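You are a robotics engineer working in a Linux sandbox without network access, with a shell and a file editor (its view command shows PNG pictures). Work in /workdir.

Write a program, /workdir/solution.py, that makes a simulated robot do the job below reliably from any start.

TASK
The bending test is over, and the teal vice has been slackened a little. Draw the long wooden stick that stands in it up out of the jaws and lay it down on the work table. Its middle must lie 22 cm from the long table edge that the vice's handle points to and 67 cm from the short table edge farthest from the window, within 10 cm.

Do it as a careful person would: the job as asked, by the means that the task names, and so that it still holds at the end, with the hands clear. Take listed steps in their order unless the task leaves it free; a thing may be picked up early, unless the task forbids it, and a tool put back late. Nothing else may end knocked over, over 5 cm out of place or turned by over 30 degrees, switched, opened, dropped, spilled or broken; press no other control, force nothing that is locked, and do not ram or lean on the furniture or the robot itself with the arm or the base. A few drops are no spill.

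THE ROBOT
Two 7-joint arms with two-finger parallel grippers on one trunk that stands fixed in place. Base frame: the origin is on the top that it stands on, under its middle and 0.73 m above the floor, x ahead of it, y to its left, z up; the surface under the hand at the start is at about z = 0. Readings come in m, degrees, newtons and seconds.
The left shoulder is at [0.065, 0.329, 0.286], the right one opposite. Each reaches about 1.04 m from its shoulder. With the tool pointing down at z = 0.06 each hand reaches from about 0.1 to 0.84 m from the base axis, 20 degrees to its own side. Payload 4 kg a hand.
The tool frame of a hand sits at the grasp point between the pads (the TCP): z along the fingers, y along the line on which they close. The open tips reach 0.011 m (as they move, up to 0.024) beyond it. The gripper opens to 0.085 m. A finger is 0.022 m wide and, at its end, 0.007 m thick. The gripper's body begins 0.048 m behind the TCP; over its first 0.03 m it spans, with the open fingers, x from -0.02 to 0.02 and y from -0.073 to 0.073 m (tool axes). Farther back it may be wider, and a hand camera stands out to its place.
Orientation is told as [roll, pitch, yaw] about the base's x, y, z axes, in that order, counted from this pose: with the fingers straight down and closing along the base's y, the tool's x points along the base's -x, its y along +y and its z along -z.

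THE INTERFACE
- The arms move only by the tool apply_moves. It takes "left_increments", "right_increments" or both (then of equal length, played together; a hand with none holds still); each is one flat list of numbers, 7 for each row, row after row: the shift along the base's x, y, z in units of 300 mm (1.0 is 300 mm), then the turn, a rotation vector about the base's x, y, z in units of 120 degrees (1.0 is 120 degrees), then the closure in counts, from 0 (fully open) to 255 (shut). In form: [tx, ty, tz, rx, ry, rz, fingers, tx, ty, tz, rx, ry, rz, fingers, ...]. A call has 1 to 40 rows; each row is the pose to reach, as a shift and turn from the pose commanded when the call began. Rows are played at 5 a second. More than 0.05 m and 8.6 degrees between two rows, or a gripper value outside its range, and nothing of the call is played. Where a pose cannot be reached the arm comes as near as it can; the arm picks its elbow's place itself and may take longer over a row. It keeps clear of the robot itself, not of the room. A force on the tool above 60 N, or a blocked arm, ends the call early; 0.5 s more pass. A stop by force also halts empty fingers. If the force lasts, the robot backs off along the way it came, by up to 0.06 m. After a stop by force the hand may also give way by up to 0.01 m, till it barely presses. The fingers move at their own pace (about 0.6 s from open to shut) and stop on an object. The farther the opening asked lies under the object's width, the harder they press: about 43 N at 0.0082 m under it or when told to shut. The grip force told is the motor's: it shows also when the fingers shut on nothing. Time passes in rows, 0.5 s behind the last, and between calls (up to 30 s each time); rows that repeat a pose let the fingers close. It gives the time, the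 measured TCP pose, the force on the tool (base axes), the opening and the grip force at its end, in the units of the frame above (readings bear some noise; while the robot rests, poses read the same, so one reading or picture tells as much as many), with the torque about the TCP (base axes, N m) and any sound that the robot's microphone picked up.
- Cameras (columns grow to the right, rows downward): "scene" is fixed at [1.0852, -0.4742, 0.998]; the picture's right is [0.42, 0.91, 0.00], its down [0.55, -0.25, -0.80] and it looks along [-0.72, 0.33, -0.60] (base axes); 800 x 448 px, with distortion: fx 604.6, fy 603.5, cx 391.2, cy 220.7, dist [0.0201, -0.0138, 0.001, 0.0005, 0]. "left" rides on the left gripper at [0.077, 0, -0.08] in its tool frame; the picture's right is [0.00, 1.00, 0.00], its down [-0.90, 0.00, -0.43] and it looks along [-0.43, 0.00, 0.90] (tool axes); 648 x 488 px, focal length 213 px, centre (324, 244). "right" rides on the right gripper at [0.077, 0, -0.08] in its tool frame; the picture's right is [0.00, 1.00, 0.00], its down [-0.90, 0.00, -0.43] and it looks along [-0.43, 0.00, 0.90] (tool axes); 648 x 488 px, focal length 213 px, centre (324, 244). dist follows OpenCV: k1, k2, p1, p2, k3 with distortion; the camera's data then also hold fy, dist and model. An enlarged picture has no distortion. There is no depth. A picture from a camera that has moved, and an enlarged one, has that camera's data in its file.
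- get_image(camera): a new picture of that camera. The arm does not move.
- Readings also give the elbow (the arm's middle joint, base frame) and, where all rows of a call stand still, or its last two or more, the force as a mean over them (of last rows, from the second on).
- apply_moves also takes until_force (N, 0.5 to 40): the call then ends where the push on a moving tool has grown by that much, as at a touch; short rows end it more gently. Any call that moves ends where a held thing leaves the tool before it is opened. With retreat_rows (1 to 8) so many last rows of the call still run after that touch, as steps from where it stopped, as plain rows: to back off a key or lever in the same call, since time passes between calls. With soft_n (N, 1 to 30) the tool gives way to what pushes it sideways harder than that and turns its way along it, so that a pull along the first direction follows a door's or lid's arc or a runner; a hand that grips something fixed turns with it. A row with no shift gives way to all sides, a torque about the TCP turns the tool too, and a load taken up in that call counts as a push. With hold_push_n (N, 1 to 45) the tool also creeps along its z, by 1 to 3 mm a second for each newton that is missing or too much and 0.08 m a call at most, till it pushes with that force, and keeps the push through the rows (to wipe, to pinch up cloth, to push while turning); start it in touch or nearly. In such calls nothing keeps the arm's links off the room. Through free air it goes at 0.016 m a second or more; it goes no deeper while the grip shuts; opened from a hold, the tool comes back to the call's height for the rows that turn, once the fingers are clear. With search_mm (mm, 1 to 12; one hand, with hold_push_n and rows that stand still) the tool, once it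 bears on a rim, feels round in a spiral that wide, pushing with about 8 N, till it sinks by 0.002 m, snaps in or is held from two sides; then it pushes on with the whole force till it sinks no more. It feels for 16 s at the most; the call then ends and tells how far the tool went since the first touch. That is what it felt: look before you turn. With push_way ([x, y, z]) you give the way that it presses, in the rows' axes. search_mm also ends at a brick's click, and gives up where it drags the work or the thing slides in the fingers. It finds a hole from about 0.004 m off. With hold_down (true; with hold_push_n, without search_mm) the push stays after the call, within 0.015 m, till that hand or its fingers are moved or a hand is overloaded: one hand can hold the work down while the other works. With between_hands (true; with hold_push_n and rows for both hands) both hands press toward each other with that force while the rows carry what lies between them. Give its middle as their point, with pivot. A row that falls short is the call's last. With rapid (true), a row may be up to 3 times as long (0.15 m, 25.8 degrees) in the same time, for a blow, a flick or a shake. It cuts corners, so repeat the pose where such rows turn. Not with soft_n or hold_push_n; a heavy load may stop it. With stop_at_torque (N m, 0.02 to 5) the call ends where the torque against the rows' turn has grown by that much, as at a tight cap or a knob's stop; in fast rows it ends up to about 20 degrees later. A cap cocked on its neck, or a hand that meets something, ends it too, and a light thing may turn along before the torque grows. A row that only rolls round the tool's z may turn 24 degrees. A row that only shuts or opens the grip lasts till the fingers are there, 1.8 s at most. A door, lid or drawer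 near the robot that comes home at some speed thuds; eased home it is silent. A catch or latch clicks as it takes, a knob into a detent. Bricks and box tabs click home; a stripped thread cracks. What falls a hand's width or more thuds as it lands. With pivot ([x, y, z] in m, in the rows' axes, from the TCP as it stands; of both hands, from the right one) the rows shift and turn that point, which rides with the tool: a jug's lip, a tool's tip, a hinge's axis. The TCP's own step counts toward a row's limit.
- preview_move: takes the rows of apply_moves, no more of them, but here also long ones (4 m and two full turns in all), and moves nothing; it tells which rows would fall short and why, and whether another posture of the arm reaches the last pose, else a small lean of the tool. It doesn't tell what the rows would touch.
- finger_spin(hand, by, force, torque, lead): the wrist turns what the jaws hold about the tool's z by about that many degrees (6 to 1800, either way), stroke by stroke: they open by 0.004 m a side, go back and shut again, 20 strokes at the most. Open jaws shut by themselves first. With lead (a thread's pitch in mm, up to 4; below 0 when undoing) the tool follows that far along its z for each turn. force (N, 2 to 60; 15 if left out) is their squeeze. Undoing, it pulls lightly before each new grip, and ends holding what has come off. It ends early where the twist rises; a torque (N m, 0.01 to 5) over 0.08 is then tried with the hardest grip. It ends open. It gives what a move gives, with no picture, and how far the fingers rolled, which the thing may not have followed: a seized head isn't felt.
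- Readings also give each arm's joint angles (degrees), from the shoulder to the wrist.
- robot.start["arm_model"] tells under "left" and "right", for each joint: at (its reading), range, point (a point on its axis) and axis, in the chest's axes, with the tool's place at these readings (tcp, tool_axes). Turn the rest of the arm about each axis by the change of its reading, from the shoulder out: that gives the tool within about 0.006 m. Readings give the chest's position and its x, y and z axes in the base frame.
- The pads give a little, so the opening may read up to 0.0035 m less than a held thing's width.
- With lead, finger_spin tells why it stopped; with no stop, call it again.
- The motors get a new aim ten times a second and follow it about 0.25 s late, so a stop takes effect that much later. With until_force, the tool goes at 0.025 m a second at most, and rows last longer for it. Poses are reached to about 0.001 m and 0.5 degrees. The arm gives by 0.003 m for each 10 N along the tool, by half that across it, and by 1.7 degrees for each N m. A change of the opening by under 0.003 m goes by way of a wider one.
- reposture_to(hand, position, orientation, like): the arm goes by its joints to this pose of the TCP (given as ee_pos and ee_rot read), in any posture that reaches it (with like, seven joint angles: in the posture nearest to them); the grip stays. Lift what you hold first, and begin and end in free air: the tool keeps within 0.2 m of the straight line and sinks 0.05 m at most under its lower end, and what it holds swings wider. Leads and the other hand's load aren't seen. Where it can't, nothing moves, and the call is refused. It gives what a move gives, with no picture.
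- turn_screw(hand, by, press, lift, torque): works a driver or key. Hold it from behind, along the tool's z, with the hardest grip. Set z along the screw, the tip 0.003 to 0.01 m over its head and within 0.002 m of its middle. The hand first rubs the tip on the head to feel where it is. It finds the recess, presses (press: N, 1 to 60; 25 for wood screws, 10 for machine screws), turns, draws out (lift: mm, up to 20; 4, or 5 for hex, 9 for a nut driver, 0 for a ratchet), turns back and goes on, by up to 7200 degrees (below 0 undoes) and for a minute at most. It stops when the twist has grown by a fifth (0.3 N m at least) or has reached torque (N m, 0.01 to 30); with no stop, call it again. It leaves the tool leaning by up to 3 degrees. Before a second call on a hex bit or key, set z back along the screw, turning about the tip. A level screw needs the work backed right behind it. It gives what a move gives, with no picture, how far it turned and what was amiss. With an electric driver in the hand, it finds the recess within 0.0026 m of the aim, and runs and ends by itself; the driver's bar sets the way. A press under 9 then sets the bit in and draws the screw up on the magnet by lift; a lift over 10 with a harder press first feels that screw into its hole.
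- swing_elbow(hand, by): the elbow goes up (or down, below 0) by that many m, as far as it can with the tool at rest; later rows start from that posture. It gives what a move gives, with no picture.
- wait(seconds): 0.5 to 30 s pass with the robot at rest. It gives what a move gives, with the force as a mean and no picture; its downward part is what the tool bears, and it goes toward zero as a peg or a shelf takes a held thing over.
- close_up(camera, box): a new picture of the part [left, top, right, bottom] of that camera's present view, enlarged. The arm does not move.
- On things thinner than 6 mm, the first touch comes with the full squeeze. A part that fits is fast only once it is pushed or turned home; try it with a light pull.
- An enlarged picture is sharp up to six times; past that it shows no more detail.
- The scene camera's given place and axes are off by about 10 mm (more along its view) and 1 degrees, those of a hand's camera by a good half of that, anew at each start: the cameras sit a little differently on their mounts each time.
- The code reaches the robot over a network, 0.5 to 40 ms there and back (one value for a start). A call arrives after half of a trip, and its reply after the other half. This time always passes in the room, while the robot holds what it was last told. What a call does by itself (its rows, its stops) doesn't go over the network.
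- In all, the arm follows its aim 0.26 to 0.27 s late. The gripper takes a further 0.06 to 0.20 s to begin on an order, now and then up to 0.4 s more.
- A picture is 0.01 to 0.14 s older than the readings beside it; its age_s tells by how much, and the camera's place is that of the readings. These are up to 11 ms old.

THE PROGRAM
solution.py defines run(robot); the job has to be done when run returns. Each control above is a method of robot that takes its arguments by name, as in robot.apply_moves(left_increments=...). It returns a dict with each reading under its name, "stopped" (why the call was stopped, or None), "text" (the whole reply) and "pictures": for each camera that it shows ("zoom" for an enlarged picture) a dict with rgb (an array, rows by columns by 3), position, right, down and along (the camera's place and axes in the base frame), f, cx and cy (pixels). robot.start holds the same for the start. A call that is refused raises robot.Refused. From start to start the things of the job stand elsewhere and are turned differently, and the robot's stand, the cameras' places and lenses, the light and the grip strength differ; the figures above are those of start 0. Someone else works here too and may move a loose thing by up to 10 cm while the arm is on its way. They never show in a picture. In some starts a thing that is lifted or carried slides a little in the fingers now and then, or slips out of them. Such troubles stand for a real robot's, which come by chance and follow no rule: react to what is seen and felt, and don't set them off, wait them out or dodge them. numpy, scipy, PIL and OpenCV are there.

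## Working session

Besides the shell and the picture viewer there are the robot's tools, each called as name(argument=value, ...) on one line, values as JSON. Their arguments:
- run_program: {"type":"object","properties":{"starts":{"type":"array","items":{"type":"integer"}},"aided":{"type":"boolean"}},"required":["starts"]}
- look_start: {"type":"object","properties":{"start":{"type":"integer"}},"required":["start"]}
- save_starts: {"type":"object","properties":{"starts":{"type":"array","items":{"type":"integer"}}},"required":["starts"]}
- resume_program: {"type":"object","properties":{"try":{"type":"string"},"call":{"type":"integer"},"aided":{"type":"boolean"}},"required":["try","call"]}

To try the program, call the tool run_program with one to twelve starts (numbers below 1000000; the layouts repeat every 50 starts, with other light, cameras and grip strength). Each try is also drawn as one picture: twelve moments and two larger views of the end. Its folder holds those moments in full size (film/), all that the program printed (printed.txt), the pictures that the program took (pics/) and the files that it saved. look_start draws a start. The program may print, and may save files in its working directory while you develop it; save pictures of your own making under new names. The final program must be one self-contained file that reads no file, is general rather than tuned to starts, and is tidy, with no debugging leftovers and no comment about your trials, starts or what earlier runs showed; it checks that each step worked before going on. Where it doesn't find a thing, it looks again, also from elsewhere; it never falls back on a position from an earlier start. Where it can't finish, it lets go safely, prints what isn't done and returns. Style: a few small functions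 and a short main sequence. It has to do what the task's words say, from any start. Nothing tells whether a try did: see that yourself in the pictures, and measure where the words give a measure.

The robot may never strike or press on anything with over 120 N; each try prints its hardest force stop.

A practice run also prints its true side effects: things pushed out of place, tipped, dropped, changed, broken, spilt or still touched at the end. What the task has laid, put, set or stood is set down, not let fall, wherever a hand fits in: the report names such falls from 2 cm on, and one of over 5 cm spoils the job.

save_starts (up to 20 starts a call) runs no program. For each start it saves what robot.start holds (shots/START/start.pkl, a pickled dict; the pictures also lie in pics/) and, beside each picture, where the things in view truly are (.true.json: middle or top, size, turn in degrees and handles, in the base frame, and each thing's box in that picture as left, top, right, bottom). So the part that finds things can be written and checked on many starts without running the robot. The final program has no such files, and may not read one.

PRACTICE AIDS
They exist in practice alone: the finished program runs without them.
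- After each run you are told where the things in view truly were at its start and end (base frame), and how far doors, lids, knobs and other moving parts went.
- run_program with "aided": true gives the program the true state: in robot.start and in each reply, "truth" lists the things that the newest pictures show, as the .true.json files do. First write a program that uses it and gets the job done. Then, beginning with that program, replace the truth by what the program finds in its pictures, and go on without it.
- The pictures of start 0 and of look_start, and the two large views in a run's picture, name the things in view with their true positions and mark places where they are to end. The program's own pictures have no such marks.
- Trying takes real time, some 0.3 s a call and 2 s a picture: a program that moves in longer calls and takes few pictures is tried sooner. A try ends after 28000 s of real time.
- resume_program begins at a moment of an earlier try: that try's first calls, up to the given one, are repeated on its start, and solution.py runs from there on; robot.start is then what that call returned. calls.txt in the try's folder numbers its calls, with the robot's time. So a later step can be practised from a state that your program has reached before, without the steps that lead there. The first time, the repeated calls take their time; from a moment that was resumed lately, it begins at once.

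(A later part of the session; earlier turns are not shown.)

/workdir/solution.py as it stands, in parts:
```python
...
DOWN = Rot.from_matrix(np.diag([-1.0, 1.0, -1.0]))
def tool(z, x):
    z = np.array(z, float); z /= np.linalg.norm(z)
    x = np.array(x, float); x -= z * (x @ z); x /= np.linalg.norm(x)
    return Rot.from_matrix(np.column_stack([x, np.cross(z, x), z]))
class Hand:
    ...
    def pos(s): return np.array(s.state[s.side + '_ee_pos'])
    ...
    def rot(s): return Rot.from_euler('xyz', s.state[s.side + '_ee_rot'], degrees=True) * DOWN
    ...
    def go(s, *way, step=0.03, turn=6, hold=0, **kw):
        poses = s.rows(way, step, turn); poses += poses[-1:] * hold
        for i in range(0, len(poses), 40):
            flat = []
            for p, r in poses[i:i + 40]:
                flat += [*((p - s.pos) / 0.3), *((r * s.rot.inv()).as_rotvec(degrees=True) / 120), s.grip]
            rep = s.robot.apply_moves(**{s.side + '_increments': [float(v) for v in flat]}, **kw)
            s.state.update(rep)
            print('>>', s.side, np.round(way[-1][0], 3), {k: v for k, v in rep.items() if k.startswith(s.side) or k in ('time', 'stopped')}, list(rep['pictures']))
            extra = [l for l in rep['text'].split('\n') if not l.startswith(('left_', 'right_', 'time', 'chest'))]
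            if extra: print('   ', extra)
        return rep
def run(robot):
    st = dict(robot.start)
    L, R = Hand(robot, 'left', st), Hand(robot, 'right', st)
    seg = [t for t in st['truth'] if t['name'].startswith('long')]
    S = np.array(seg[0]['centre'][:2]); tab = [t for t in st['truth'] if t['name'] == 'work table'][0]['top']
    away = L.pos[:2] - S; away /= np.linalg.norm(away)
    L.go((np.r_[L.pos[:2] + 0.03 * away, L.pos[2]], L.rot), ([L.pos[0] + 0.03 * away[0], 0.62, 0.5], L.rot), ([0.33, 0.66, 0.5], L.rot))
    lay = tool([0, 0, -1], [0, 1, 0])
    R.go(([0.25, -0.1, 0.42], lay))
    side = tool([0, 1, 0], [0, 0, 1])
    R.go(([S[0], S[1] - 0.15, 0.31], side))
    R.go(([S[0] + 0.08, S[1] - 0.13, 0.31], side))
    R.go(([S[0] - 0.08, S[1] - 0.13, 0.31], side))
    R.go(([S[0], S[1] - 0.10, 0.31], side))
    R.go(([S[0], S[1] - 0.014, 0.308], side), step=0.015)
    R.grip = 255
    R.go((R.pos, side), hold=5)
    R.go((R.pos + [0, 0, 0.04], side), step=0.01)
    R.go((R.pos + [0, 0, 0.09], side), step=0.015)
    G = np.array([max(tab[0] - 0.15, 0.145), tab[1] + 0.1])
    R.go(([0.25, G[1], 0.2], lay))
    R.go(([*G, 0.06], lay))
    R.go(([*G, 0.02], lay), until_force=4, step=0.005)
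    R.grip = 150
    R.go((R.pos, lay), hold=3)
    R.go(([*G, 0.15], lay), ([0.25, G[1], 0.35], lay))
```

run_program(starts=[0], aided=true)

```text
start 0: the program ran to its end; ended at 33 s after 15 calls; force stops 0; side effects: none; picture: runs/003_start0/film.png
truly, at the start (base frame, m): long wooden stick middle [0.335, 0.272, 0.308], turned 0.0 degrees; work table top [0.285, -0.14, 0.0], turned 0.0 degrees; long wooden stick middle [0.335, 0.272, 0.419], turned to -0.0 degrees (shut 0.0, open 100.0); long wooden stick middle [0.335, 0.272, 0.475], turned to -0.0 degrees (shut 0.0, open 100.0); long wooden stick middle [0.335, 0.272, 0.363], turned to -0.0 degrees (shut 0.0, open 100.0); long wooden stick middle [0.335, 0.272, 0.531], turned to -0.0 degrees (shut 0.0, open 100.0); long wooden stick middle [0.335, 0.272, 0.587], turned to 0.0 degrees (shut 0.0, open 100.0); long wooden stick middle [0.335, 0.272, 0.252], turned to 0.0 degrees (shut 0.0, open 100.0); long wooden stick middle [0.334, 0.272, 0.196], turned to 0.0 degrees (shut 0.0, open 100.0); long wooden stick middle [0.334, 0.272, 0.14], turned to 0.0 degrees (shut 0.0, open 100.0); long wooden stick middle [0.334, 0.272, 0.084], turned to 0.0 degrees (shut 0.0, open 100.0); vice jaw middle [0.31, 0.294, 0.047], slid to 0.0065 (shut 0.0, open 0.036); vice handle middle [0.251, 0.294, 0.05], turned to 780.0 degrees (shut 0.0, open 4368.0); pine block middle [0.4, 0.02, 0.019], turned 0.0 degrees; long wooden stick middle [0.334, 0.272, 0.028], turned to 0.0 degrees (shut 0.0, open 100.0); tape measure middle [0.4, -0.15, 0.033], turned 30.0 degrees
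truly, at the end (base frame, m): long wooden stick middle [0.145, -0.041, 0.005], turned 0.0 degrees; work table top [0.285, -0.14, 0.0], turned 0.0 degrees; stick offcut middle [0.26, -0.01, 0.003], turned 20.0 degrees; stick offcut middle [0.32, -0.045, 0.003], turned -15.0 degrees; stick offcut middle [0.29, 0.035, 0.003], turned 5.0 degrees; pencil middle [0.23, -0.14, 0.004], turned 84.0 degrees; long wooden stick middle [0.145, -0.097, 0.005], turned to 0.0 degrees (shut 0.0, open 100.0); long wooden stick middle [0.145, 0.015, 0.005], turned to -0.0 degrees (shut 0.0, open 100.0); pine block middle [0.4, 0.02, 0.019], turned 0.0 degrees; tape measure middle [0.4, -0.15, 0.033], turned 30.0 degrees; long wooden stick middle [0.145, -0.153, 0.005], turned to 0.0 degrees (shut 0.0, open 100.0); long wooden stick middle [0.145, 0.07, 0.005], turned to -0.0 degrees (shut 0.0, open 100.0); long wooden stick middle [0.146, -0.209, 0.005], turned to 0.0 degrees (shut 0.0, open 100.0); long wooden stick middle [0.144, 0.126, 0.005], turned to -0.0 degrees (shut 0.0, open 100.0); long wooden stick middle [0.146, -0.265, 0.005], turned to 0.0 degrees (shut 0.0, open 100.0); long wooden stick middle [0.144, 0.182, 0.005], turned to -0.0 degrees (shut 0.0, open 100.0)
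truly, parts that move: long wooden stick turns from 0 (shut) to 100 (open) degrees: -0 at the start, -0 to -0 on the way, 0 at the end; long wooden stick turns from 0 (shut) to 100 (open) degrees: -0 at the start, -0 to -0 on the way, 0 at the end; long wooden stick turns from 0 (shut) to 100 (open) degrees: -0 at the start, -0 to -0 on the way, -0 at the end; long wooden stick turns from 0 (shut) to 100 (open) degrees: -0 at the start, -0 to -0 on the way, 0 at the end; long wooden stick turns from 0 (shut) to 100 (open) degrees: 0 at the start, 0 to 0 on the way, 0 at the end; long wooden stick turns from 0 (shut) to 100 (open) degrees: 0 at the start, 0 to 0 on the way, 0 at the end; long wooden stick turns from 0 (shut) to 100 (open) degrees: 0 at the start, 0 to 0 on the way, 0 at the end; long wooden stick turns from 0 (shut) to 100 (open) degrees: 0 at the start, 0 to 0 on the way, 0 at the end
} []
    ["right joints allow a turn about the tool's z of: [260.0, -140.0]"]
>> right [ 0.145 -0.04   0.06 ] {'stopped': None, 'time': 26.0, 'right_ee_pos': [0.1435, -0.0394, 0.0587], 'right_ee_rot': [0.0, -0.1, -89.9], 'right_force': [-0.4, -0.2, -0.8], 'right_torque': [0.01, 0.0, 0.03], 'right_opening': 0.0066, 'right_grip_force': 41.0, 'right_joint angles': [85.6, 27.1, 15.4, 132.5, -18.2, 22.5, 35.2], 'right_elbow': [0.0768, -0.1372, 0.6632], "right joints allow a turn about the tool's z of": [190.0, -230.0]} []
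    ["right joints allow a turn about the tool's z of: [190.0, -230.0]"]
>> right [ 0.145 -0.04   0.02 ] {'stopped': "stopped in row 8 (right hand): the force on the tool changed by as much as was asked; the commanded pose now lies on the row's line, as far along as the tool got", 'time': 28.4, 'right_ee_pos': [0.1451, -0.0404, 0.0244], 'right_ee_rot': [0.0, -0.1, -89.9], 'right_force': [0.2, -0.1, 1.8], 'right_torque': [0.01, -0.01, 0.0], 'right_opening': 0.0066, 'right_grip_force': 41.8, 'right_joint angles': [80.9, 32.9, 9.9, 133.8, -21.1, 14.8, 38.0], 'right_elbow': [0.1029, -0.1039, 0.6404], "right joints allow a turn about the tool's z of": [190.0, -230.0]} []
    ["right joints allow a turn about the tool's z of: [190.0, -230.0]", "stopped in row 8 (right hand): the force on the tool changed by as much as was asked; the commanded pose now lies on the row's line, as far along as the tool got"]
>> right [ 0.145 -0.04   0.024] {'stopped': None, 'time': 29.7, 'right_ee_pos': [0.1455, -0.0393, 0.0242], 'right_ee_rot': [0.0, -0.1, -89.9], 'right_force': [0.1, 0.2, 0.2], 'right_mean force': [0.34, -0.02, 0.05], 'right_torque': [0.02, 0.01, 0.02], 'right_opening': 0.0346, 'right_grip_force': 0.1, 'right_joint angles': [80.9, 33.0, 9.9, 133.6, -21.1, 14.9, 38.0], 'right_elbow': [0.1029, -0.1039, 0.6404], "right joints allow a turn about the tool's z of": [190.0, -230.0]} []
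    ["right joints allow a turn about the tool's z of: [190.0, -230.0]"]
>> right [ 0.25 -0.04  0.35] {'stopped': None, 'time': 32.8, 'right_ee_pos': [0.2494, -0.0415, 0.351], 'right_ee_rot': [0.0, 0.1, -90.0], 'right_force': [1.2, 0.5, 0.3], 'right_torque': [-0.01, -0.03, 0.02], 'right_opening': 0.0346, 'right_grip_force': 0.0, 'right_joint angles': [79.6, 4.2, 25.4, 94.3, -1.9, 81.8, 36.1], 'right_elbow': [0.0724, -0.2989, 0.7039], "right joints allow a turn about the tool's z of": [210.0, -140.0]} []
    ["right joints allow a turn about the tool's z of: [210.0, -140.0]"]
```

View /workdir/runs/003_start0/film.png

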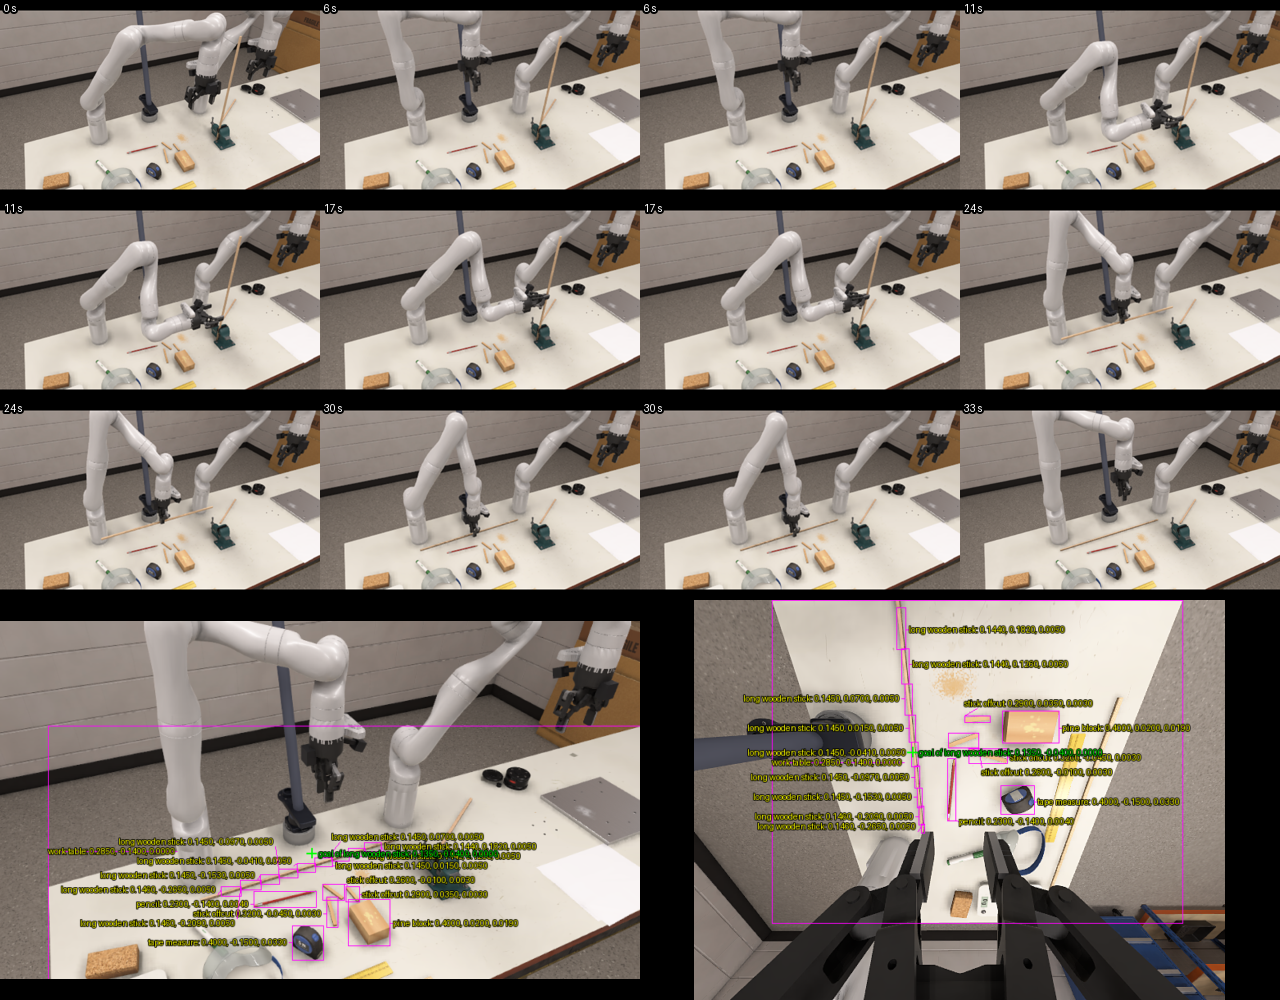

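```bash
cd /workdir/runs/003_start0; ls . pics film; cat calls.txt | cut -c1-200; cat printed.txt | cut -c1-520
```

```text
.:
calls.txt
film
film.png
pics
printed.txt
solution.py

film:
00_0s.png
01_6s.png
02_6s.png
03_11s.png
04_11s.png
05_17s.png
06_17s.png
07_24s.png
08_24s.png
09_30s.png
10_30s.png
11_33s.png

pics:
000_left.json
000_left.png
000_right.json
000_right.png
000_scene.json
000_scene.png
1 2.2 s apply_moves
2 5.7 s apply_moves
3 9.7 s apply_moves
4 10.8 s apply_moves
5 12.6 s apply_moves
6 13.8 s apply_moves
7 15.6 s apply_moves
8 17.3 s apply_moves
9 18.6 s apply_moves
10 20.4 s apply_moves
11 24.1 s apply_moves
12 26.0 s apply_moves
13 28.4 s apply_moves
14 29.7 s apply_moves
15 32.8 s apply_moves
>> left [0.33 0.66 0.5 ] {'stopped': None, 'time': 2.2, 'left_ee_pos': [0.3937, 0.5423, 0.469], 'left_ee_rot': [-0.1, -0.4, 0.5], 'left_force': [0.1, -0.5, 0.4], 'left_torque': [-0.02, -0.03, 0.0], 'left_opening': 0.0849, 'left_grip_force': 0.0, 'left_joint angles': [101.0, -36.4, 77.6, 64.1, 40.9, 117.4, 175.2], 'left_elbow': [0.1173, 0.5681, 0.6262], 'left hand out of reach, approached as far as the arm can': 'row 7 (row 7: joint 6, 7 at its end (1 is at the shoulder); short by 0.029 m and 0.0 degrees)', "left jo
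    ['left hand out of reach, approached as far as the arm can: row 7 (row 7: joint 6, 7 at its end (1 is at the shoulder); short by 0.029 m and 0.0 degrees)', "left joints allow a turn about the tool's z of: [0.0, -360.0]"]
>> right [ 0.25 -0.1   0.42] {'stopped': None, 'time': 5.7, 'right_ee_pos': [0.2498, -0.0994, 0.4199], 'right_ee_rot': [0.4, 0.0, -90.2], 'right_force': [0.3, -0.6, 0.1], 'right_torque': [0.0, 0.0, 0.0], 'right_opening': 0.0852, 'right_grip_force': 0.0, 'right_joint angles': [54.3, -2.3, 3.5, 88.1, 0.4, 94.0, 39.0], 'right_elbow': [0.0544, -0.3464, 0.7076], "right joints allow a turn about the tool's z of": [210.0, -130.0]} []
    ["right joints allow a turn about the tool's z of: [210.0, -130.0]"]
>> right [0.335 0.122 0.31 ] {'stopped': None, 'time': 9.7, 'right_ee_pos': [0.3356, 0.1209, 0.3103], 'right_ee_rot': [21.0, 89.8, -68.7], 'right_force': [-0.2, -0.6, -0.1], 'right_torque': [0.0, -0.01, -0.01], 'right_opening': 0.0852, 'right_grip_force': 0.2, 'right_joint angles': [42.7, 38.5, 21.4, 133.1, -117.5, 96.9, 164.9], 'right_elbow': [0.2589, -0.1544, 0.6118], "right joints allow a turn about the tool's z of": [360.0, -10.0]} []
    ["right joints allow a turn about the tool's z of: [360.0, -10.0]"]
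>> right [0.415 0.142 0.31 ] {'stopped': None, 'time': 10.8, 'right_ee_pos': [0.4156, 0.1428, 0.3094], 'right_ee_rot': [152.7, 89.6, 62.9], 'right_force': [-0.1, -0.5, 0.6], 'right_torque': [0.01, 0.0, -0.01], 'right_opening': 0.0852, 'right_grip_force': 0.0, 'right_joint angles': [39.4, 42.8, 21.1, 118.0, -117.0, 94.1, 155.1], 'right_elbow': [0.2864, -0.1537, 0.5909], "right joints allow a turn about the tool's z of": [340.0, -20.0]} []
    ["right joints allow a turn about the tool's z of: [340.0, -20.0]"]
>> right [0.255 0.142 0.31 ] {'stopped': None, 'time': 12.6, 'right_ee_pos': [0.2541, 0.1416, 0.3111], 'right_ee_rot': [43.9, 89.8, -46.3], 'right_force': [0.2, 0.1, -0.2], 'right_torque': [-0.02, 0.01, -0.03], 'right_opening': 0.0852, 'right_grip_force': 0.0, 'right_joint angles': [52.2, 36.6, 16.6, 143.6, -129.4, 96.9, 173.2], 'right_elbow': [0.2208, -0.1324, 0.6219], "right joints allow a turn about the tool's z of": [360.0, -20.0]} []
    ["right joints allow a turn about the tool's z of: [360.0, -20.0]"]
>> right [0.335 0.172 0.31 ] {'stopped': None, 'time': 13.8, 'right_ee_pos': [0.3358, 0.173, 0.3096], 'right_ee_rot': [49.0, 90.0, -40.8], 'right_force': [0.1, -0.2, 1.8], 'right_torque': [0.02, 0.0, 0.0], 'right_opening': 0.0852, 'right_grip_force': 0.1, 'right_joint angles': [48.0, 39.4, 18.0, 128.1, -125.3, 91.4, 162.2], 'right_elbow': [0.2428, -0.1348, 0.6097], "right joints allow a turn about the tool's z of": [360.0, -30.0]} []
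    ["right joints allow a turn about the tool's z of: [360.0, -30.0]"]
>> right [0.335 0.258 0.308] {'stopped': None, 'time': 15.6, 'right_ee_pos': [0.3338, 0.2568, 0.3077], 'right_ee_rot': [-155.1, 90.0, 115.1], 'right_force': [-0.1, 1.0, -0.4], 'right_torque': [0.01, 0.0, 0.01], 'right_opening': 0.0852, 'right_grip_force': 0.1, 'right_joint angles': [55.3, 41.8, 14.3, 118.2, -134.6, 82.0, 158.5], 'right_elbow': [0.2232, -0.1008, 0.5982], "right joints allow a turn about the tool's z of": [360.0, -80.0]} []
    ["right joints allow a turn about the tool's z of: [360.0, -80.0]"]
>> right [0.334 0.257 0.308] {'stopped': None, 'time': 17.3, 'right_ee_pos': [0.3344, 0.2569, 0.3078], 'right_ee_rot': [168.9, 90.0, 78.7], 'right_force': [0.9, -0.3, 0.2], 'right_mean force': [-0.16, 0.17, 0.3], 'right_torque': [0.01, 0.02, 0.01], 'right_opening': 0.0066, 'right_grip_force': 41.5, 'right_joint angles': [55.5, 41.8, 14.2, 118.4, -135.2, 81.9, 158.8], 'right_elbow': [0.226, -0.1025, 0.597], "right joints allow a turn about the tool's z of": [360.0, -80.0]} []
    ["right joints allow a turn about the tool's z of: [360.0, -80.0]"]
>> right [0.334 0.257 0.348] {'stopped': None, 'time': 18.6, 'right_ee_pos': [0.3343, 0.257, 0.3476], 'right_ee_rot': [67.6, 90.0, -22.7], 'right_force': [-0.1, 0.2, 0.3], 'right_torque': [0.01, -0.02, 0.02], 'right_opening': 0.0066, 'right_grip_force': 41.9, 'right_joint angles': [55.9, 36.1, 14.7, 117.5, -133.3, 77.1, 154.4], 'right_elbow': [0.2042, -0.1274, 0.6255], "right joints allow a turn about the tool's z of": [360.0, -90.0]} []
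    ["right joints allow a turn about the tool's z of: [360.0, -90.0]"]
>> right [0.334 0.257 0.438] {'stopped': None, 'time': 20.4, 'right_ee_pos': [0.3335, 0.2565, 0.4376], 'right_ee_rot': [-169.2, 90.0, 101.1], 'right_force': [0.8, -0.2, 0.0], 'right_torque': [0.0, 0.01, 0.03], 'right_opening': 0.0066, 'right_grip_force': 41.7, 'right_joint angles': [56.3, 25.0, 15.1, 112.8, -126.7, 66.5, 142.5], 'right_elbow': [0.1629, -0.1838, 0.667], "right joints allow a turn about the tool's z of": [360.0, -40.0]} []
    ["right joints allow a turn about the tool's z of: [360.0, -40.0]"]
>> right [ 0.25 -0.04  0.2 ] {'stopped': None, 'time': 24.1, 'right_ee_pos': [0.2518, -0.04, 0.2003], 'right_ee_rot': [0.1, 0.1, -90.4], 'right_force': [-0.2, 0.1, -0.5], 'right_torque': [0.0, 0.02, 0.03], 'right_opening': 0.0066, 'right_grip_force': 41.7, 'right_joint angles': [76.9, 13.2, 24.9, 114.2, -6.8, 53.9, 41.0], 'right_elbow': [0.0849, -0.2367, 0.6965], "right joints allow a turn about the tool's z of": [260.0, -140.0]} []
    ["right joints allow a turn about the tool's z of: [260.0, -140.0]"]
>> right [ 0.145 -0.04   0.06 ] {'stopped': None, 'time': 26.0, 'right_ee_pos': [0.1435, -0.0394, 0.0587], 'right_ee_rot': [0.0, -0.1, -89.9], 'right_force': [-0.4, -0.2, -0.8], 'right_torque': [0.01, 0.0, 0.03], 'right_opening': 0.0066, 'right_grip_force': 41.0, 'right_joint angles': [85.6, 27.1, 15.4, 132.5, -18.2, 22.5, 35.2], 'right_elbow': [0.0768, -0.1372, 0.6632], "right joints allow a turn about the tool's z of": [190.0, -230.0]} []
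    ["right joints allow a turn about the tool's z of: [190.0, -230.0]"]
>> right [ 0.145 -0.04   0.02 ] {'stopped': "stopped in row 8 (right hand): the force on the tool changed by as much as was asked; the commanded pose now lies on the row's line, as far along as the tool got", 'time': 28.4, 'right_ee_pos': [0.1451, -0.0404, 0.0244], 'right_ee_rot': [0.0, -0.1, -89.9], 'right_force': [0.2, -0.1, 1.8], 'right_torque': [0.01, -0.01, 0.0], 'right_opening': 0.0066, 'right_grip_force': 41.8, 'right_joint angles': [80.9, 32.9, 9.9, 133.8, -21.1, 14.8, 38.0], 'right_elbow': [0.1029, -0.1039
    ["right joints allow a turn about the tool's z of: [190.0, -230.0]", "stopped in row 8 (right hand): the force on the tool changed by as much as was asked; the commanded pose now lies on the row's line, as far along as the tool got"]
>> right [ 0.145 -0.04   0.024] {'stopped': None, 'time': 29.7, 'right_ee_pos': [0.1455, -0.0393, 0.0242], 'right_ee_rot': [0.0, -0.1, -89.9], 'right_force': [0.1, 0.2, 0.2], 'right_mean force': [0.34, -0.02, 0.05], 'right_torque': [0.02, 0.01, 0.02], 'right_opening': 0.0346, 'right_grip_force': 0.1, 'right_joint angles': [80.9, 33.0, 9.9, 133.6, -21.1, 14.9, 38.0], 'right_elbow': [0.1029, -0.1039, 0.6404], "right joints allow a turn about the tool's z of": [190.0, -230.0]} []
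    ["right joints allow a turn about the tool's z of: [190.0, -230.0]"]
>> right [ 0.25 -0.04  0.35] {'stopped': None, 'time': 32.8, 'right_ee_pos': [0.2494, -0.0415, 0.351], 'right_ee_rot': [0.0, 0.1, -90.0], 'right_force': [1.2, 0.5, 0.3], 'right_torque': [-0.01, -0.03, 0.02], 'right_opening': 0.0346, 'right_grip_force': 0.0, 'right_joint angles': [79.6, 4.2, 25.4, 94.3, -1.9, 81.8, 36.1], 'right_elbow': [0.0724, -0.2989, 0.7039], "right joints allow a turn about the tool's z of": [210.0, -140.0]} []
    ["right joints allow a turn about the tool's z of: [210.0, -140.0]"]
```

```bash
cd /workdir; python3 - <<'E'
s=open('solution.py').read()
s=s[:s.index('def run(robot)')]
s=s.replace("""            print('>>', s.side, np.round(way[-1][0], 3), {k: v for k, v in rep.items() if k.startswith(s.side) or k in ('time', 'stopped')}, list(rep['pictures']))
            extra = [l for l in rep['text'].split('\\n') if not l.startswith(('left_', 'right_', 'time', 'chest'))]""",
"""            LOG.append(' '.join(str(v) for v in ('>>', s.side, np.round(way[-1][0], 3), *[rep[s.side + k] for k in ('_ee_pos', '_force', '_torque', '_opening', '_grip_force', '_joint angles')], rep['time'])))
            extra = [l for l in rep['text'].split('\\n') if not l.startswith(('left_', 'right_', 'time', 'chest')) and 'joints allow' not in l]""").replace("if extra: print('   ', extra)","if extra: LOG.append('    ' + str(extra))")
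s+='''
LOG = []
def run(robot):
    try: main(robot)
    finally: open('log.txt', 'w').write('\\n'.join(LOG))
def main(robot):
    st = dict(robot.start)
    L, R = Hand(robot, 'left', st), Hand(robot, 'right', st)
    def shot(c, tag):
        r = robot.get_image(camera=c)
        seg = [t for t in r['truth'] if t['name'].startswith('long') and 'size' in t]
        LOG.append(f'   pic {tag} {c} ' + str([(np.round(R.rot.inv().apply(np.array(t['centre']) - R.pos), 4), t['centre'], t['yaw'], t['tilt']) for t in seg]))
        LOG.append('   others ' + str([(t['name'], t['centre']) for t in r['truth'] if 'centre' in t and not t['name'].startswith(('long', 'spare'))]))
    seg = [t for t in st['truth'] if t['name'].startswith('long')]
    S = np.array(seg[0]['centre'][:2]); tab = [t for t in st['truth'] if t['name'] == 'work table'][0]['top']
    away = L.pos[:2] - S; away /= np.linalg.norm(away)
    p = np.r_[L.pos[:2] + 0.04 * away, min(L.pos[2], 0.44)]; B = np.array([0.06, 0.33, 0])
    az = np.degrees(np.arctan2(p[1] - B[1], p[0] - B[0]))
    way = [(p, L.rot)]
    for a in np.linspace(0, 65 - az, 8)[1:]:
        T = Rot.from_euler('z', a, degrees=True)
        way.append((B + T.apply(p - B), T * L.rot))
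    L.go(*way)
    shot('left', 'park')
    R.go(([0.36, -0.05, 0.42], DOWN)); shot('right', 'front')
    R.go(([0.19, -0.08, 0.40], Rot.from_euler('y', 13, degrees=True) * DOWN)); shot('right', 'rear')
    lay = tool([0, 0, -1], [0, 1, 0])
    R.go(([0.25, -0.1, 0.42], lay))
    side = tool([0, 1, 0], [0, 0, 1])
    R.go(([S[0] + 0.1, S[1] - 0.09, 0.35], side), hold=1); shot('right', 'a')
    R.go(([S[0] - 0.07, S[1] - 0.07, 0.35], side), hold=1); shot('right', 'b')
    R.go(([S[0], S[1] - 0.07, 0.31], side), hold=1); shot('right', 'c')
    R.go(([S[0], S[1] - 0.014, 0.308], side), step=0.015); shot('right', 'in')
    R.grip = 255
    R.go((R.pos, side), hold=5); shot('right', 'held')
    R.go((R.pos + [0, 0, 0.13], side), step=0.015); shot('right', 'up')
    G = np.array([max(tab[0] - 0.15, 0.145), tab[1] + 0.1])
    R.go(([0.25, G[1], 0.2], lay)); shot('right', 'flat')
    R.go(([*G, 0.06], lay)); shot('right', 'low')
    R.go(([*G, 0.02], lay), until_force=4, step=0.005)
    R.grip = 150
    R.go((R.pos, lay), hold=3)
    R.go(([*G, 0.15], lay), ([0.25, G[1], 0.35], lay))
    R.grip = 0
    R.go(([0.19, -0.08, 0.40], Rot.from_euler('y', 13, degrees=True) * DOWN)); shot('right', 'end'); shot('scene', 'end')
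'''
open('solution.py','w').write(s)
E
```

```text
(no output)
```

run_program(starts=[1,2,3,4,5,6,7,8,9,13,17,18], aided=true)

```text
start 1: the program ran to its end; ended at 40 s after 29 calls; force stops 0; side effects: none; picture: runs/004_start1/film.png
truly, at the start (base frame, m): long wooden stick middle [0.335, 0.272, 0.308], turned 0.0 degrees; work table top [0.285, -0.14, 0.0], turned 0.0 degrees; long wooden stick middle [0.335, 0.272, 0.419], turned to -0.0 degrees (shut 0.0, open 100.0); long wooden stick middle [0.335, 0.272, 0.475], turned to -0.0 degrees (shut 0.0, open 100.0); long wooden stick middle [0.335, 0.272, 0.363], turned to -0.0 degrees (shut 0.0, open 100.0); long wooden stick middle [0.335, 0.272, 0.531], turned to -0.0 degrees (shut 0.0, open 100.0); long wooden stick middle [0.335, 0.272, 0.587], turned to 0.0 degrees (shut 0.0, open 100.0); long wooden stick middle [0.335, 0.272, 0.252], turned to 0.0 degrees (shut 0.0, open 100.0); long wooden stick middle [0.334, 0.272, 0.196], turned to 0.0 degrees (shut 0.0, open 100.0); long wooden stick middle [0.334, 0.272, 0.14], turned to 0.0 degrees (shut 0.0, open 100.0); long wooden stick middle [0.334, 0.272, 0.084], turned to 0.0 degrees (shut 0.0, open 100.0); vice jaw middle [0.31, 0.294, 0.047], slid to 0.0065 (shut 0.0, open 0.036); vice handle middle [0.251, 0.294, 0.05], turned to 780.0 degrees (shut 0.0, open 4368.0); long wooden stick middle [0.334, 0.272, 0.028], turned to 0.0 degrees (shut 0.0, open 100.0); short wooden stick middle [0.255, 0.335, 0.003], turned to -0.0 degrees (shut 0.0, open 100.0); pine block middle [0.4, 0.02, 0.019], turned 0.0 degrees
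truly, at the end (base frame, m): long wooden stick middle [0.146, -0.039, 0.005], turned 0.0 degrees; work table top [0.285, -0.14, 0.0], turned 0.0 degrees; long wooden stick middle [0.147, -0.095, 0.005], turned to -0.0 degrees (shut 0.0, open 100.0); pencil middle [0.23, -0.14, 0.004], turned 84.0 degrees; long wooden stick middle [0.147, -0.151, 0.005], turned to 0.0 degrees (shut 0.0, open 100.0); long wooden stick middle [0.146, 0.017, 0.005], turned to 0.0 degrees (shut 0.0, open 100.0); stick offcut middle [0.26, -0.01, 0.003], turned 20.0 degrees; long wooden stick middle [0.147, -0.207, 0.005], turned to 0.0 degrees (shut 0.0, open 100.0); stick offcut middle [0.32, -0.045, 0.003], turned -15.0 degrees; stick offcut middle [0.29, 0.035, 0.003], turned 5.0 degrees; long wooden stick middle [0.146, 0.073, 0.005], turned to 0.0 degrees (shut 0.0, open 100.0); tape measure middle [0.4, -0.15, 0.033], turned 30.0 degrees; short wooden stick middle [0.125, 0.537, 0.003], turned to 0.0 degrees (shut 0.0, open 100.0); long wooden stick middle [0.147, -0.262, 0.005], turned to 0.0 degrees (shut 0.0, open 100.0); short wooden stick middle [0.157, 0.486, 0.003], turned to 0.0 degrees (shut 0.0, open 100.0); pine block middle [0.4, 0.02, 0.019], turned 0.0 degrees
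truly, parts that move: long wooden stick turns from 0 (shut) to 100 (open) degrees: -0 at the start, -0 to -0 on the way, -0 at the end; long wooden stick turns from 0 (shut) to 100 (open) degrees: -0 at the start, -0 to -0 on the way, -0 at the end; long wooden stick turns from 0 (shut) to 100 (open) degrees: -0 at the start, -0 to -0 on the way, -0 at the end; long wooden stick turns from 0 (shut) to 100 (open) degrees: -0 at the start, -0 to -0 on the way, -0 at the end; long wooden stick turns from 0 (shut) to 100 (open) degrees: 0 at the start, 0 to 0 on the way, 0 at the end; long wooden stick turns from 0 (shut) to 100 (open) degrees: 0 at the start, 0 to 0.1 on the way, 0.1 at the end; long wooden stick turns from 0 (shut) to 100 (open) degrees: 0 at the start, 0 to 0 on the way, 0 at the end; long wooden stick turns from 0 (shut) to 100 (open) degrees: 0 at the start, 0 to 0 on the way, 0 at the end

start 2: the program ran to its end; ended at 40 s after 29 calls; force stops 0; side effects: none; picture: runs/004_start2/film.png
truly, at the start (base frame, m): long wooden stick middle [0.285, 0.272, 0.308], turned 0.0 degrees; work table top [0.235, -0.14, 0.0], turned 0.0 degrees; long wooden stick middle [0.285, 0.272, 0.475], turned to -0.0 degrees (shut 0.0, open 100.0); long wooden stick middle [0.285, 0.272, 0.531], turned to -0.0 degrees (shut 0.0, open 100.0); long wooden stick middle [0.285, 0.272, 0.419], turned to -0.0 degrees (shut 0.0, open 100.0); long wooden stick middle [0.285, 0.272, 0.587], turned to 0.0 degrees (shut 0.0, open 100.0); long wooden stick middle [0.285, 0.272, 0.363], turned to -0.0 degrees (shut 0.0, open 100.0); long wooden stick middle [0.285, 0.272, 0.252], turned to 0.0 degrees (shut 0.0, open 100.0); long wooden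 stick middle [0.284, 0.272, 0.196], turned to 0.0 degrees (shut 0.0, open 100.0); long wooden stick middle [0.284, 0.272, 0.14], turned to 0.0 degrees (shut 0.0, open 100.0); long wooden stick middle [0.284, 0.272, 0.084], turned to 0.0 degrees (shut 0.0, open 100.0); pine block middle [0.35, 0.02, 0.019], turned 0.0 degrees; spare wooden stick middle [0.541, 0.049, 0.003], turned to -0.0 degrees (shut 0.0, open 100.0); spare wooden stick middle [0.539, -0.006, 0.003], turned to -0.0 degrees (shut 0.0, open 100.0); spare wooden stick middle [0.538, -0.062, 0.003], turned to -0.0 degrees (shut 0.0, open 100.0); vice jaw middle [0.26, 0.294, 0.047], slid to 0.0065 (shut 0.0, open 0.036)
truly, at the end (base frame, m): long wooden stick middle [0.144, -0.04, 0.005], turned 0.0 degrees; work table top [0.235, -0.14, 0.0], turned 0.0 degrees; long wooden stick middle [0.144, -0.096, 0.005], turned to -0.0 degrees (shut 0.0, open 100.0); pencil middle [0.18, -0.14, 0.004], turned 84.0 degrees; stick offcut middle [0.21, -0.01, 0.003], turned 20.0 degrees; long wooden stick middle [0.144, -0.152, 0.005], turned to -0.0 degrees (shut 0.0, open 100.0); stick offcut middle [0.27, -0.045, 0.003], turned -15.0 degrees; tape measure middle [0.35, -0.15, 0.033], turned 30.0 degrees; long wooden stick middle [0.144, 0.016, 0.005], turned to 0.0 degrees (shut 0.0, open 100.0); stick offcut middle [0.24, 0.035, 0.003], turned 5.0 degrees; long wooden stick middle [0.145, -0.208, 0.005], turned to -0.0 degrees (shut 0.0, open 100.0); pine block middle [0.35, 0.02, 0.019], turned 0.0 degrees; long wooden stick middle [0.143, 0.072, 0.005], turned to 0.0 degrees (shut 0.0, open 100.0); long wooden stick middle [0.145, -0.264, 0.005], turned to -0.0 degrees (shut 0.0, open 100.0); short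 wooden stick middle [0.21, 0.552, 0.003], turned to 0.0 degrees (shut 0.0, open 100.0); short wooden stick middle [0.178, 0.603, 0.003], turned to 0.0 degrees (shut 0.0, open 100.0)
truly, parts that move: long wooden stick turns from 0 (shut) to 100 (open) degrees: -0 at the start, -0 to -0 on the way, -0 at the end; long wooden stick turns from 0 (shut) to 100 (open) degrees: -0 at the start, -0 to -0 on the way, -0 at the end; long wooden stick turns from 0 (shut) to 100 (open) degrees: -0 at the start, -0 to -0 on the way, -0 at the end; long wooden stick turns from 0 (shut) to 100 (open) degrees: 0 at the start, 0 to 0 on the way, 0 at the end; long wooden stick turns from 0 (shut) to 100 (open) degrees: -0 at the start, -0 to -0 on the way, -0 at the end; long wooden stick turns from 0 (shut) to 100 (open) degrees: 0 at the start, 0 to 0 on the way, 0 at the end; long wooden stick turns from 0 (shut) to 100 (open) degrees: 0 at the start, 0 to 0 on the way, 0 at the end; long wooden stick turns from 0 (shut) to 100 (open) degrees: 0 at the start, 0 to 0 on the way, 0 at the end

start 3: the program ran to its end; ended at 40 s after 29 calls; force stops 0; side effects: none; picture: runs/004_start3/film.png
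truly, at the start (base frame, m): long wooden stick middle [0.335, 0.322, 0.308], turned 0.0 degrees; work table top [0.285, -0.09, 0.0], turned 0.0 degrees; long wooden stick middle [0.335, 0.322, 0.475], turned to -0.0 degrees (shut 0.0, open 100.0); long wooden stick middle [0.335, 0.322, 0.419], turned to -0.0 degrees (shut 0.0, open 100.0); long wooden stick middle [0.335, 0.322, 0.531], turned to -0.0 degrees (shut 0.0, open 100.0); long wooden stick middle [0.335, 0.322, 0.363], turned to -0.0 degrees (shut 0.0, open 100.0); long wooden stick middle [0.335, 0.322, 0.587], turned to 0.0 degrees (shut 0.0, open 100.0); long wooden stick middle [0.335, 0.322, 0.252], turned to 0.0 degrees (shut 0.0, open 100.0); long wooden stick middle [0.334, 0.322, 0.196], turned to 0.0 degrees (shut 0.0, open 100.0); long wooden stick middle [0.334, 0.322, 0.14], turned to 0.0 degrees (shut 0.0, open 100.0); long wooden stick middle [0.334, 0.322, 0.084], turned to 0.0 degrees (shut 0.0, open 100.0); vice handle middle [0.251, 0.344, 0.05], turned to 780.0 degrees (shut 0.0, open 4368.0); vice jaw middle [0.31, 0.344, 0.047], slid to 0.0065 (shut 0.0, open 0.036); pine block middle [0.4, 0.07, 0.019], turned 0.0 degrees; tape measure middle [0.4, -0.1, 0.033], turned 30.0 degrees; long wooden stick middle [0.334, 0.322, 0.028], turned to 0.0 degrees (shut 0.0, open 100.0)
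truly, at the end (base frame, m): long wooden stick middle [0.144, 0.011, 0.005], turned 0.0 degrees; work table top [0.285, -0.09, 0.0], turned 0.0 degrees; pencil middle [0.23, -0.09, 0.004], turned 84.0 degrees; long wooden stick middle [0.144, -0.101, 0.005], turned to 0.0 degrees (shut 0.0, open 100.0); long wooden stick middle [0.144, -0.045, 0.005], turned to 0.0 degrees (shut 0.0, open 100.0); long wooden stick middle [0.144, -0.157, 0.005], turned to 0.0 degrees (shut 0.0, open 100.0); long wooden stick middle [0.144, -0.213, 0.005], turned to 0.0 degrees (shut 0.0, open 100.0); stick offcut middle [0.26, 0.04, 0.003], turned 20.0 degrees; long wooden stick middle [0.145, 0.067, 0.005], turned to -0.0 degrees (shut 0.0, open 100.0); tape measure middle [0.4, -0.1, 0.033], turned 30.0 degrees; stick offcut middle [0.32, 0.005, 0.003], turned -15.0 degrees; short wooden stick middle [0.125, 0.486, 0.003], turned to 0.0 degrees (shut 0.0, open 100.0); vice handle middle [0.251, 0.344, 0.05], turned to 780.0 degrees (shut 0.0, open 4368.0); long wooden stick middle [0.143, -0.268, 0.005], turned to 0.0 degrees (shut 0.0, open 100.0); stick offcut middle [0.29, 0.085, 0.003], turned 5.0 degrees; short wooden stick middle [0.157, 0.435, 0.003], turned to 0.0 degrees (shut 0.0, open 100.0)
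truly, parts that move: long wooden stick turns from 0 (shut) to 100 (open) degrees: -0 at the start, -0 to -0 on the way, -0 at the end; long wooden stick turns from 0 (shut) to 100 (open) degrees: -0 at the start, -0 to -0 on the way, -0 at the end; long wooden stick turns from 0 (shut) to 100 (open) degrees: -0 at the start, -0 to -0 on the way, -0 at the end; long wooden stick turns from 0 (shut) to 100 (open) degrees: -0 at the start, -0 to -0 on the way, -0 at the end; long wooden stick turns from 0 (shut) to 100 (open) degrees: 0 at the start, 0 to 0 on the way, 0 at the end; long wooden stick turns from 0 (shut) to 100 (open) degrees: 0 at the start, 0 to 0 on the way, 0 at the end; long wooden stick turns from 0 (shut) to 100 (open) degrees: 0 at the start, 0 to 0 on the way, 0 at the end; long wooden stick turns from 0 (shut) to 100 (open) degrees: 0 at the start, 0 to 0 on the way, 0 at the end

start 4: the program ran to its end; ended at 39 s after 29 calls; force stops 0; side effects: none; picture: runs/004_start4/film.png
truly, at the start (base frame, m): long wooden stick middle [0.335, 0.322, 0.308], turned 0.0 degrees; work table top [0.285, -0.09, 0.0], turned 0.0 degrees; long wooden stick middle [0.335, 0.322, 0.419], turned to -0.0 degrees (shut 0.0, open 100.0); long wooden stick middle [0.335, 0.322, 0.475], turned to -0.0 degrees (shut 0.0, open 100.0); long wooden stick middle [0.335, 0.322, 0.363], turned to -0.0 degrees (shut 0.0, open 100.0); long wooden stick middle [0.335, 0.322, 0.531], turned to -0.0 degrees (shut 0.0, open 100.0); long wooden stick middle [0.335, 0.322, 0.587], turned to 0.0 degrees (shut 0.0, open 100.0); long wooden stick middle [0.335, 0.322, 0.252], turned to 0.0 degrees (shut 0.0, open 100.0); long wooden stick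 middle [0.334, 0.322, 0.196], turned to 0.0 degrees (shut 0.0, open 100.0); long wooden stick middle [0.334, 0.322, 0.14], turned to 0.0 degrees (shut 0.0, open 100.0); long wooden stick middle [0.334, 0.322, 0.084], turned to 0.0 degrees (shut 0.0, open 100.0); vice jaw middle [0.31, 0.344, 0.047], slid to 0.0065 (shut 0.0, open 0.036); vice handle middle [0.251, 0.344, 0.05], turned to 780.0 degrees (shut 0.0, open 4368.0); pine block middle [0.4, 0.07, 0.019], turned 0.0 degrees; long wooden stick middle [0.334, 0.322, 0.028], turned to 0.0 degrees (shut 0.0, open 100.0); short wooden stick middle [0.317, 0.451, 0.003], turned to -0.0 degrees (shut 0.0, open 100.0)
truly, at the end (base frame, m): long wooden stick middle [0.144, 0.008, 0.005], turned 0.0 degrees; work table top [0.285, -0.09, 0.0], turned 0.0 degrees; long wooden stick middle [0.145, -0.104, 0.005], turned to 0.0 degrees (shut 0.0, open 100.0); long wooden stick middle [0.145, -0.048, 0.005], turned to 0.0 degrees (shut 0.0, open 100.0); pencil middle [0.23, -0.09, 0.004], turned 84.0 degrees; long wooden stick middle [0.145, -0.16, 0.005], turned to 0.0 degrees (shut 0.0, open 100.0); short wooden stick middle [0.219, 0.602, 0.003], turned to 0.0 degrees (shut 0.0, open 100.0); stick offcut middle [0.26, 0.04, 0.003], turned 20.0 degrees; long wooden stick middle [0.145, -0.216, 0.005], turned to 0.0 degrees (shut 0.0, open 100.0); long wooden stick middle [0.144, 0.063, 0.005], turned to -0.0 degrees (shut 0.0, open 100.0); short wooden stick middle [0.187, 0.653, 0.003], turned to 0.0 degrees (shut 0.0, open 100.0); short wooden stick middle [0.252, 0.552, 0.003], turned -57.0 degrees; stick offcut middle [0.32, 0.005, 0.003], turned -15.0 degrees; tape measure middle [0.4, -0.1, 0.033], turned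 30.0 degrees; short wooden stick middle [0.285, 0.502, 0.003], turned to -0.0 degrees (shut 0.0, open 100.0); stick offcut middle [0.29, 0.085, 0.003], turned 5.0 degrees
truly, parts that move: long wooden stick turns from 0 (shut) to 100 (open) degrees: -0 at the start, -0 to -0 on the way, -0 at the end; long wooden stick turns from 0 (shut) to 100 (open) degrees: -0 at the start, -0 to -0 on the way, -0 at the end; long wooden stick turns from 0 (shut) to 100 (open) degrees: -0 at the start, -0 to -0 on the way, -0 at the end; long wooden stick turns from 0 (shut) to 100 (open) degrees: -0 at the start, -0 to -0 on the way, -0 at the end; long wooden stick turns from 0 (shut) to 100 (open) degrees: 0 at the start, 0 to 0 on the way, 0 at the end; long wooden stick turns from 0 (shut) to 100 (open) degrees: 0 at the start, 0 to 0 on the way, 0 at the end; long wooden stick turns from 0 (shut) to 100 (open) degrees: 0 at the start, 0 to 0 on the way, 0 at the end; long wooden stick turns from 0 (shut) to 100 (open) degrees: 0 at the start, 0 to 0.1 on the way, 0.1 at the end

start 5: the program ran to its end; ended at 40 s after 29 calls; force stops 0; side effects: none; picture: runs/004_start5/film.png
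truly, at the start (base frame, m): long wooden stick middle [0.335, 0.272, 0.308], turned 0.0 degrees; work table top [0.285, -0.14, 0.0], turned 0.0 degrees; long wooden stick middle [0.335, 0.272, 0.531], turned to -0.0 degrees (shut 0.0, open 100.0); long wooden stick middle [0.335, 0.272, 0.475], turned to -0.0 degrees (shut 0.0, open 100.0); long wooden stick middle [0.335, 0.272, 0.587], turned to 0.0 degrees (shut 0.0, open 100.0); long wooden stick middle [0.335, 0.272, 0.419], turned to -0.0 degrees (shut 0.0, open 100.0); long wooden stick middle [0.335, 0.272, 0.363], turned to -0.0 degrees (shut 0.0, open 100.0); long wooden stick middle [0.335, 0.272, 0.252], turned to 0.0 degrees (shut 0.0, open 100.0); long wooden stick middle [0.334, 0.272, 0.196], turned to 0.0 degrees (shut 0.0, open 100.0); long wooden stick middle [0.334, 0.272, 0.14], turned to 0.0 degrees (shut 0.0, open 100.0); pine block middle [0.4, 0.02, 0.019], turned 0.0 degrees; long wooden stick middle [0.334, 0.272, 0.084], turned to 0.0 degrees (shut 0.0, open 100.0); spare wooden stick middle [0.591, 0.049, 0.003], turned to -0.0 degrees (shut 0.0, open 100.0); tape measure middle [0.4, -0.15, 0.033], turned 30.0 degrees; spare wooden stick middle [0.589, -0.006, 0.003], turned to -0.0 degrees (shut 0.0, open 100.0); stick offcut middle [0.32, -0.045, 0.003], turned -15.0 degrees
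truly, at the end (base frame, m): long wooden stick middle [0.145, -0.039, 0.005], turned 0.0 degrees; work table top [0.285, -0.14, 0.0], turned 0.0 degrees; long wooden stick middle [0.145, -0.095, 0.005], turned to 0.0 degrees (shut 0.0, open 100.0); pencil middle [0.23, -0.14, 0.004], turned 84.0 degrees; long wooden stick middle [0.146, -0.151, 0.005], turned to -0.0 degrees (shut 0.0, open 100.0); stick offcut middle [0.26, -0.01, 0.003], turned 20.0 degrees; long wooden stick middle [0.145, 0.017, 0.005], turned to 0.0 degrees (shut 0.0, open 100.0); long wooden stick middle [0.146, -0.207, 0.005], turned to -0.0 degrees (shut 0.0, open 100.0); stick offcut middle [0.32, -0.045, 0.003], turned -15.0 degrees; stick offcut middle [0.29, 0.035, 0.003], turned 5.0 degrees; long wooden stick middle [0.145, 0.073, 0.005], turned to 0.0 degrees (shut 0.0, open 100.0); tape measure middle [0.4, -0.15, 0.033], turned 30.0 degrees; short wooden stick middle [0.116, 0.488, 0.003], turned to 0.0 degrees (shut 0.0, open 100.0); short wooden stick middle [0.148, 0.437, 0.003], turned to 0.0 degrees (shut 0.0, open 100.0); long wooden stick middle [0.146, -0.263, 0.005], turned to -0.0 degrees (shut 0.0, open 100.0); vice handle middle [0.251, 0.294, 0.05], turned to 780.0 degrees (shut 0.0, open 4368.0)
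truly, parts that move: long wooden stick turns from 0 (shut) to 100 (open) degrees: -0 at the start, -0 to -0 on the way, -0 at the end; long wooden stick turns from 0 (shut) to 100 (open) degrees: -0 at the start, -0 to -0 on the way, -0 at the end; long wooden stick turns from 0 (shut) to 100 (open) degrees: 0 at the start, 0 to 0 on the way, 0 at the end; long wooden stick turns from 0 (shut) to 100 (open) degrees: -0 at the start, -0 to -0 on the way, 0 at the end; long wooden stick turns from 0 (shut) to 100 (open) degrees: -0 at the start, -0 to -0 on the way, -0 at the end; long wooden stick turns from 0 (shut) to 100 (open) degrees: 0 at the start, 0 to 0.1 on the way, 0.1 at the end; long wooden stick turns from 0 (shut) to 100 (open) degrees: 0 at the start, 0 to 0 on the way, 0 at the end; long wooden stick turns from 0 (shut) to 100 (open) degrees: 0 at the start, 0 to 0 on the way, 0 at the end

start 6: the program ran to its end; ended at 42 s after 29 calls; force stops 0; side effects: none; picture: runs/004_start6/film.png
truly, at the start (base frame, m): long wooden stick middle [0.335, 0.272, 0.308], turned 0.0 degrees; work table top [0.285, -0.14, 0.0], turned 0.0 degrees; long wooden stick middle [0.335, 0.272, 0.475], turned to -0.0 degrees (shut 0.0, open 100.0); long wooden stick middle [0.335, 0.272, 0.531], turned to -0.0 degrees (shut 0.0, open 100.0); long wooden stick middle [0.335, 0.272, 0.419], turned to -0.0 degrees (shut 0.0, open 100.0); long wooden stick middle [0.335, 0.272, 0.587], turned to 0.0 degrees (shut 0.0, open 100.0); long wooden stick middle [0.335, 0.272, 0.363], turned to -0.0 degrees (shut 0.0, open 100.0); long wooden stick middle [0.335, 0.272, 0.252], turned to 0.0 degrees (shut 0.0, open 100.0); long wooden stick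 middle [0.334, 0.272, 0.196], turned to 0.0 degrees (shut 0.0, open 100.0); long wooden stick middle [0.334, 0.272, 0.14], turned to 0.0 degrees (shut 0.0, open 100.0); long wooden stick middle [0.334, 0.272, 0.084], turned to 0.0 degrees (shut 0.0, open 100.0); pine block middle [0.4, 0.02, 0.019], turned 0.0 degrees; tape measure middle [0.4, -0.15, 0.033], turned 30.0 degrees; vice handle middle [0.251, 0.294, 0.05], turned to 780.0 degrees (shut 0.0, open 4368.0); vice jaw middle [0.31, 0.294, 0.047], slid to 0.0065 (shut 0.0, open 0.036); spare wooden stick middle [0.589, -0.006, 0.003], turned to -0.0 degrees (shut 0.0, open 100.0)
truly, at the end (base frame, m): long wooden stick middle [0.147, -0.039, 0.005], turned 0.0 degrees; work table top [0.285, -0.14, 0.0], turned 0.0 degrees; long wooden stick middle [0.147, -0.095, 0.005], turned to -0.0 degrees (shut 0.0, open 100.0); pencil middle [0.23, -0.14, 0.004], turned 84.0 degrees; long wooden stick middle [0.147, -0.151, 0.005], turned to -0.0 degrees (shut 0.0, open 100.0); stick offcut middle [0.26, -0.01, 0.003], turned 20.0 degrees; long wooden stick middle [0.147, 0.017, 0.005], turned to 0.0 degrees (shut 0.0, open 100.0); long wooden stick middle [0.147, -0.207, 0.005], turned to -0.0 degrees (shut 0.0, open 100.0); stick offcut middle [0.32, -0.045, 0.003], turned -15.0 degrees; stick offcut middle [0.29, 0.035, 0.003], turned 5.0 degrees; long wooden stick middle [0.147, 0.073, 0.005], turned to 0.0 degrees (shut 0.0, open 100.0); tape measure middle [0.4, -0.15, 0.033], turned 30.0 degrees; long wooden stick middle [0.147, -0.263, 0.005], turned to -0.0 degrees (shut 0.0, open 100.0); pine block middle [0.4, 0.02, 0.019], turned 0.0 degrees; long wooden stick middle [0.146, 0.129, 0.005], turned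 to 0.0 degrees (shut 0.0, open 100.0)
truly, parts that move: long wooden stick turns from 0 (shut) to 100 (open) degrees: -0 at the start, -0 to -0 on the way, -0 at the end; long wooden stick turns from 0 (shut) to 100 (open) degrees: -0 at the start, -0 to -0 on the way, -0 at the end; long wooden stick turns from 0 (shut) to 100 (open) degrees: -0 at the start, -0 to -0 on the way, -0 at the end; long wooden stick turns from 0 (shut) to 100 (open) degrees: 0 at the start, 0 to 0 on the way, 0 at the end; long wooden stick turns from 0 (shut) to 100 (open) degrees: -0 at the start, -0 to -0 on the way, -0 at the end; long wooden stick turns from 0 (shut) to 100 (open) degrees: 0 at the start, 0 to 0 on the way, 0 at the end; long wooden stick turns from 0 (shut) to 100 (open) degrees: 0 at the start, 0 to 0 on the way, 0 at the end; long wooden stick turns from 0 (shut) to 100 (open) degrees: 0 at the start, 0 to 0 on the way, 0 at the end

start 7: the program ran to its end; ended at 39 s after 29 calls; force stops 0; side effects: none; picture: runs/004_start7/film.png
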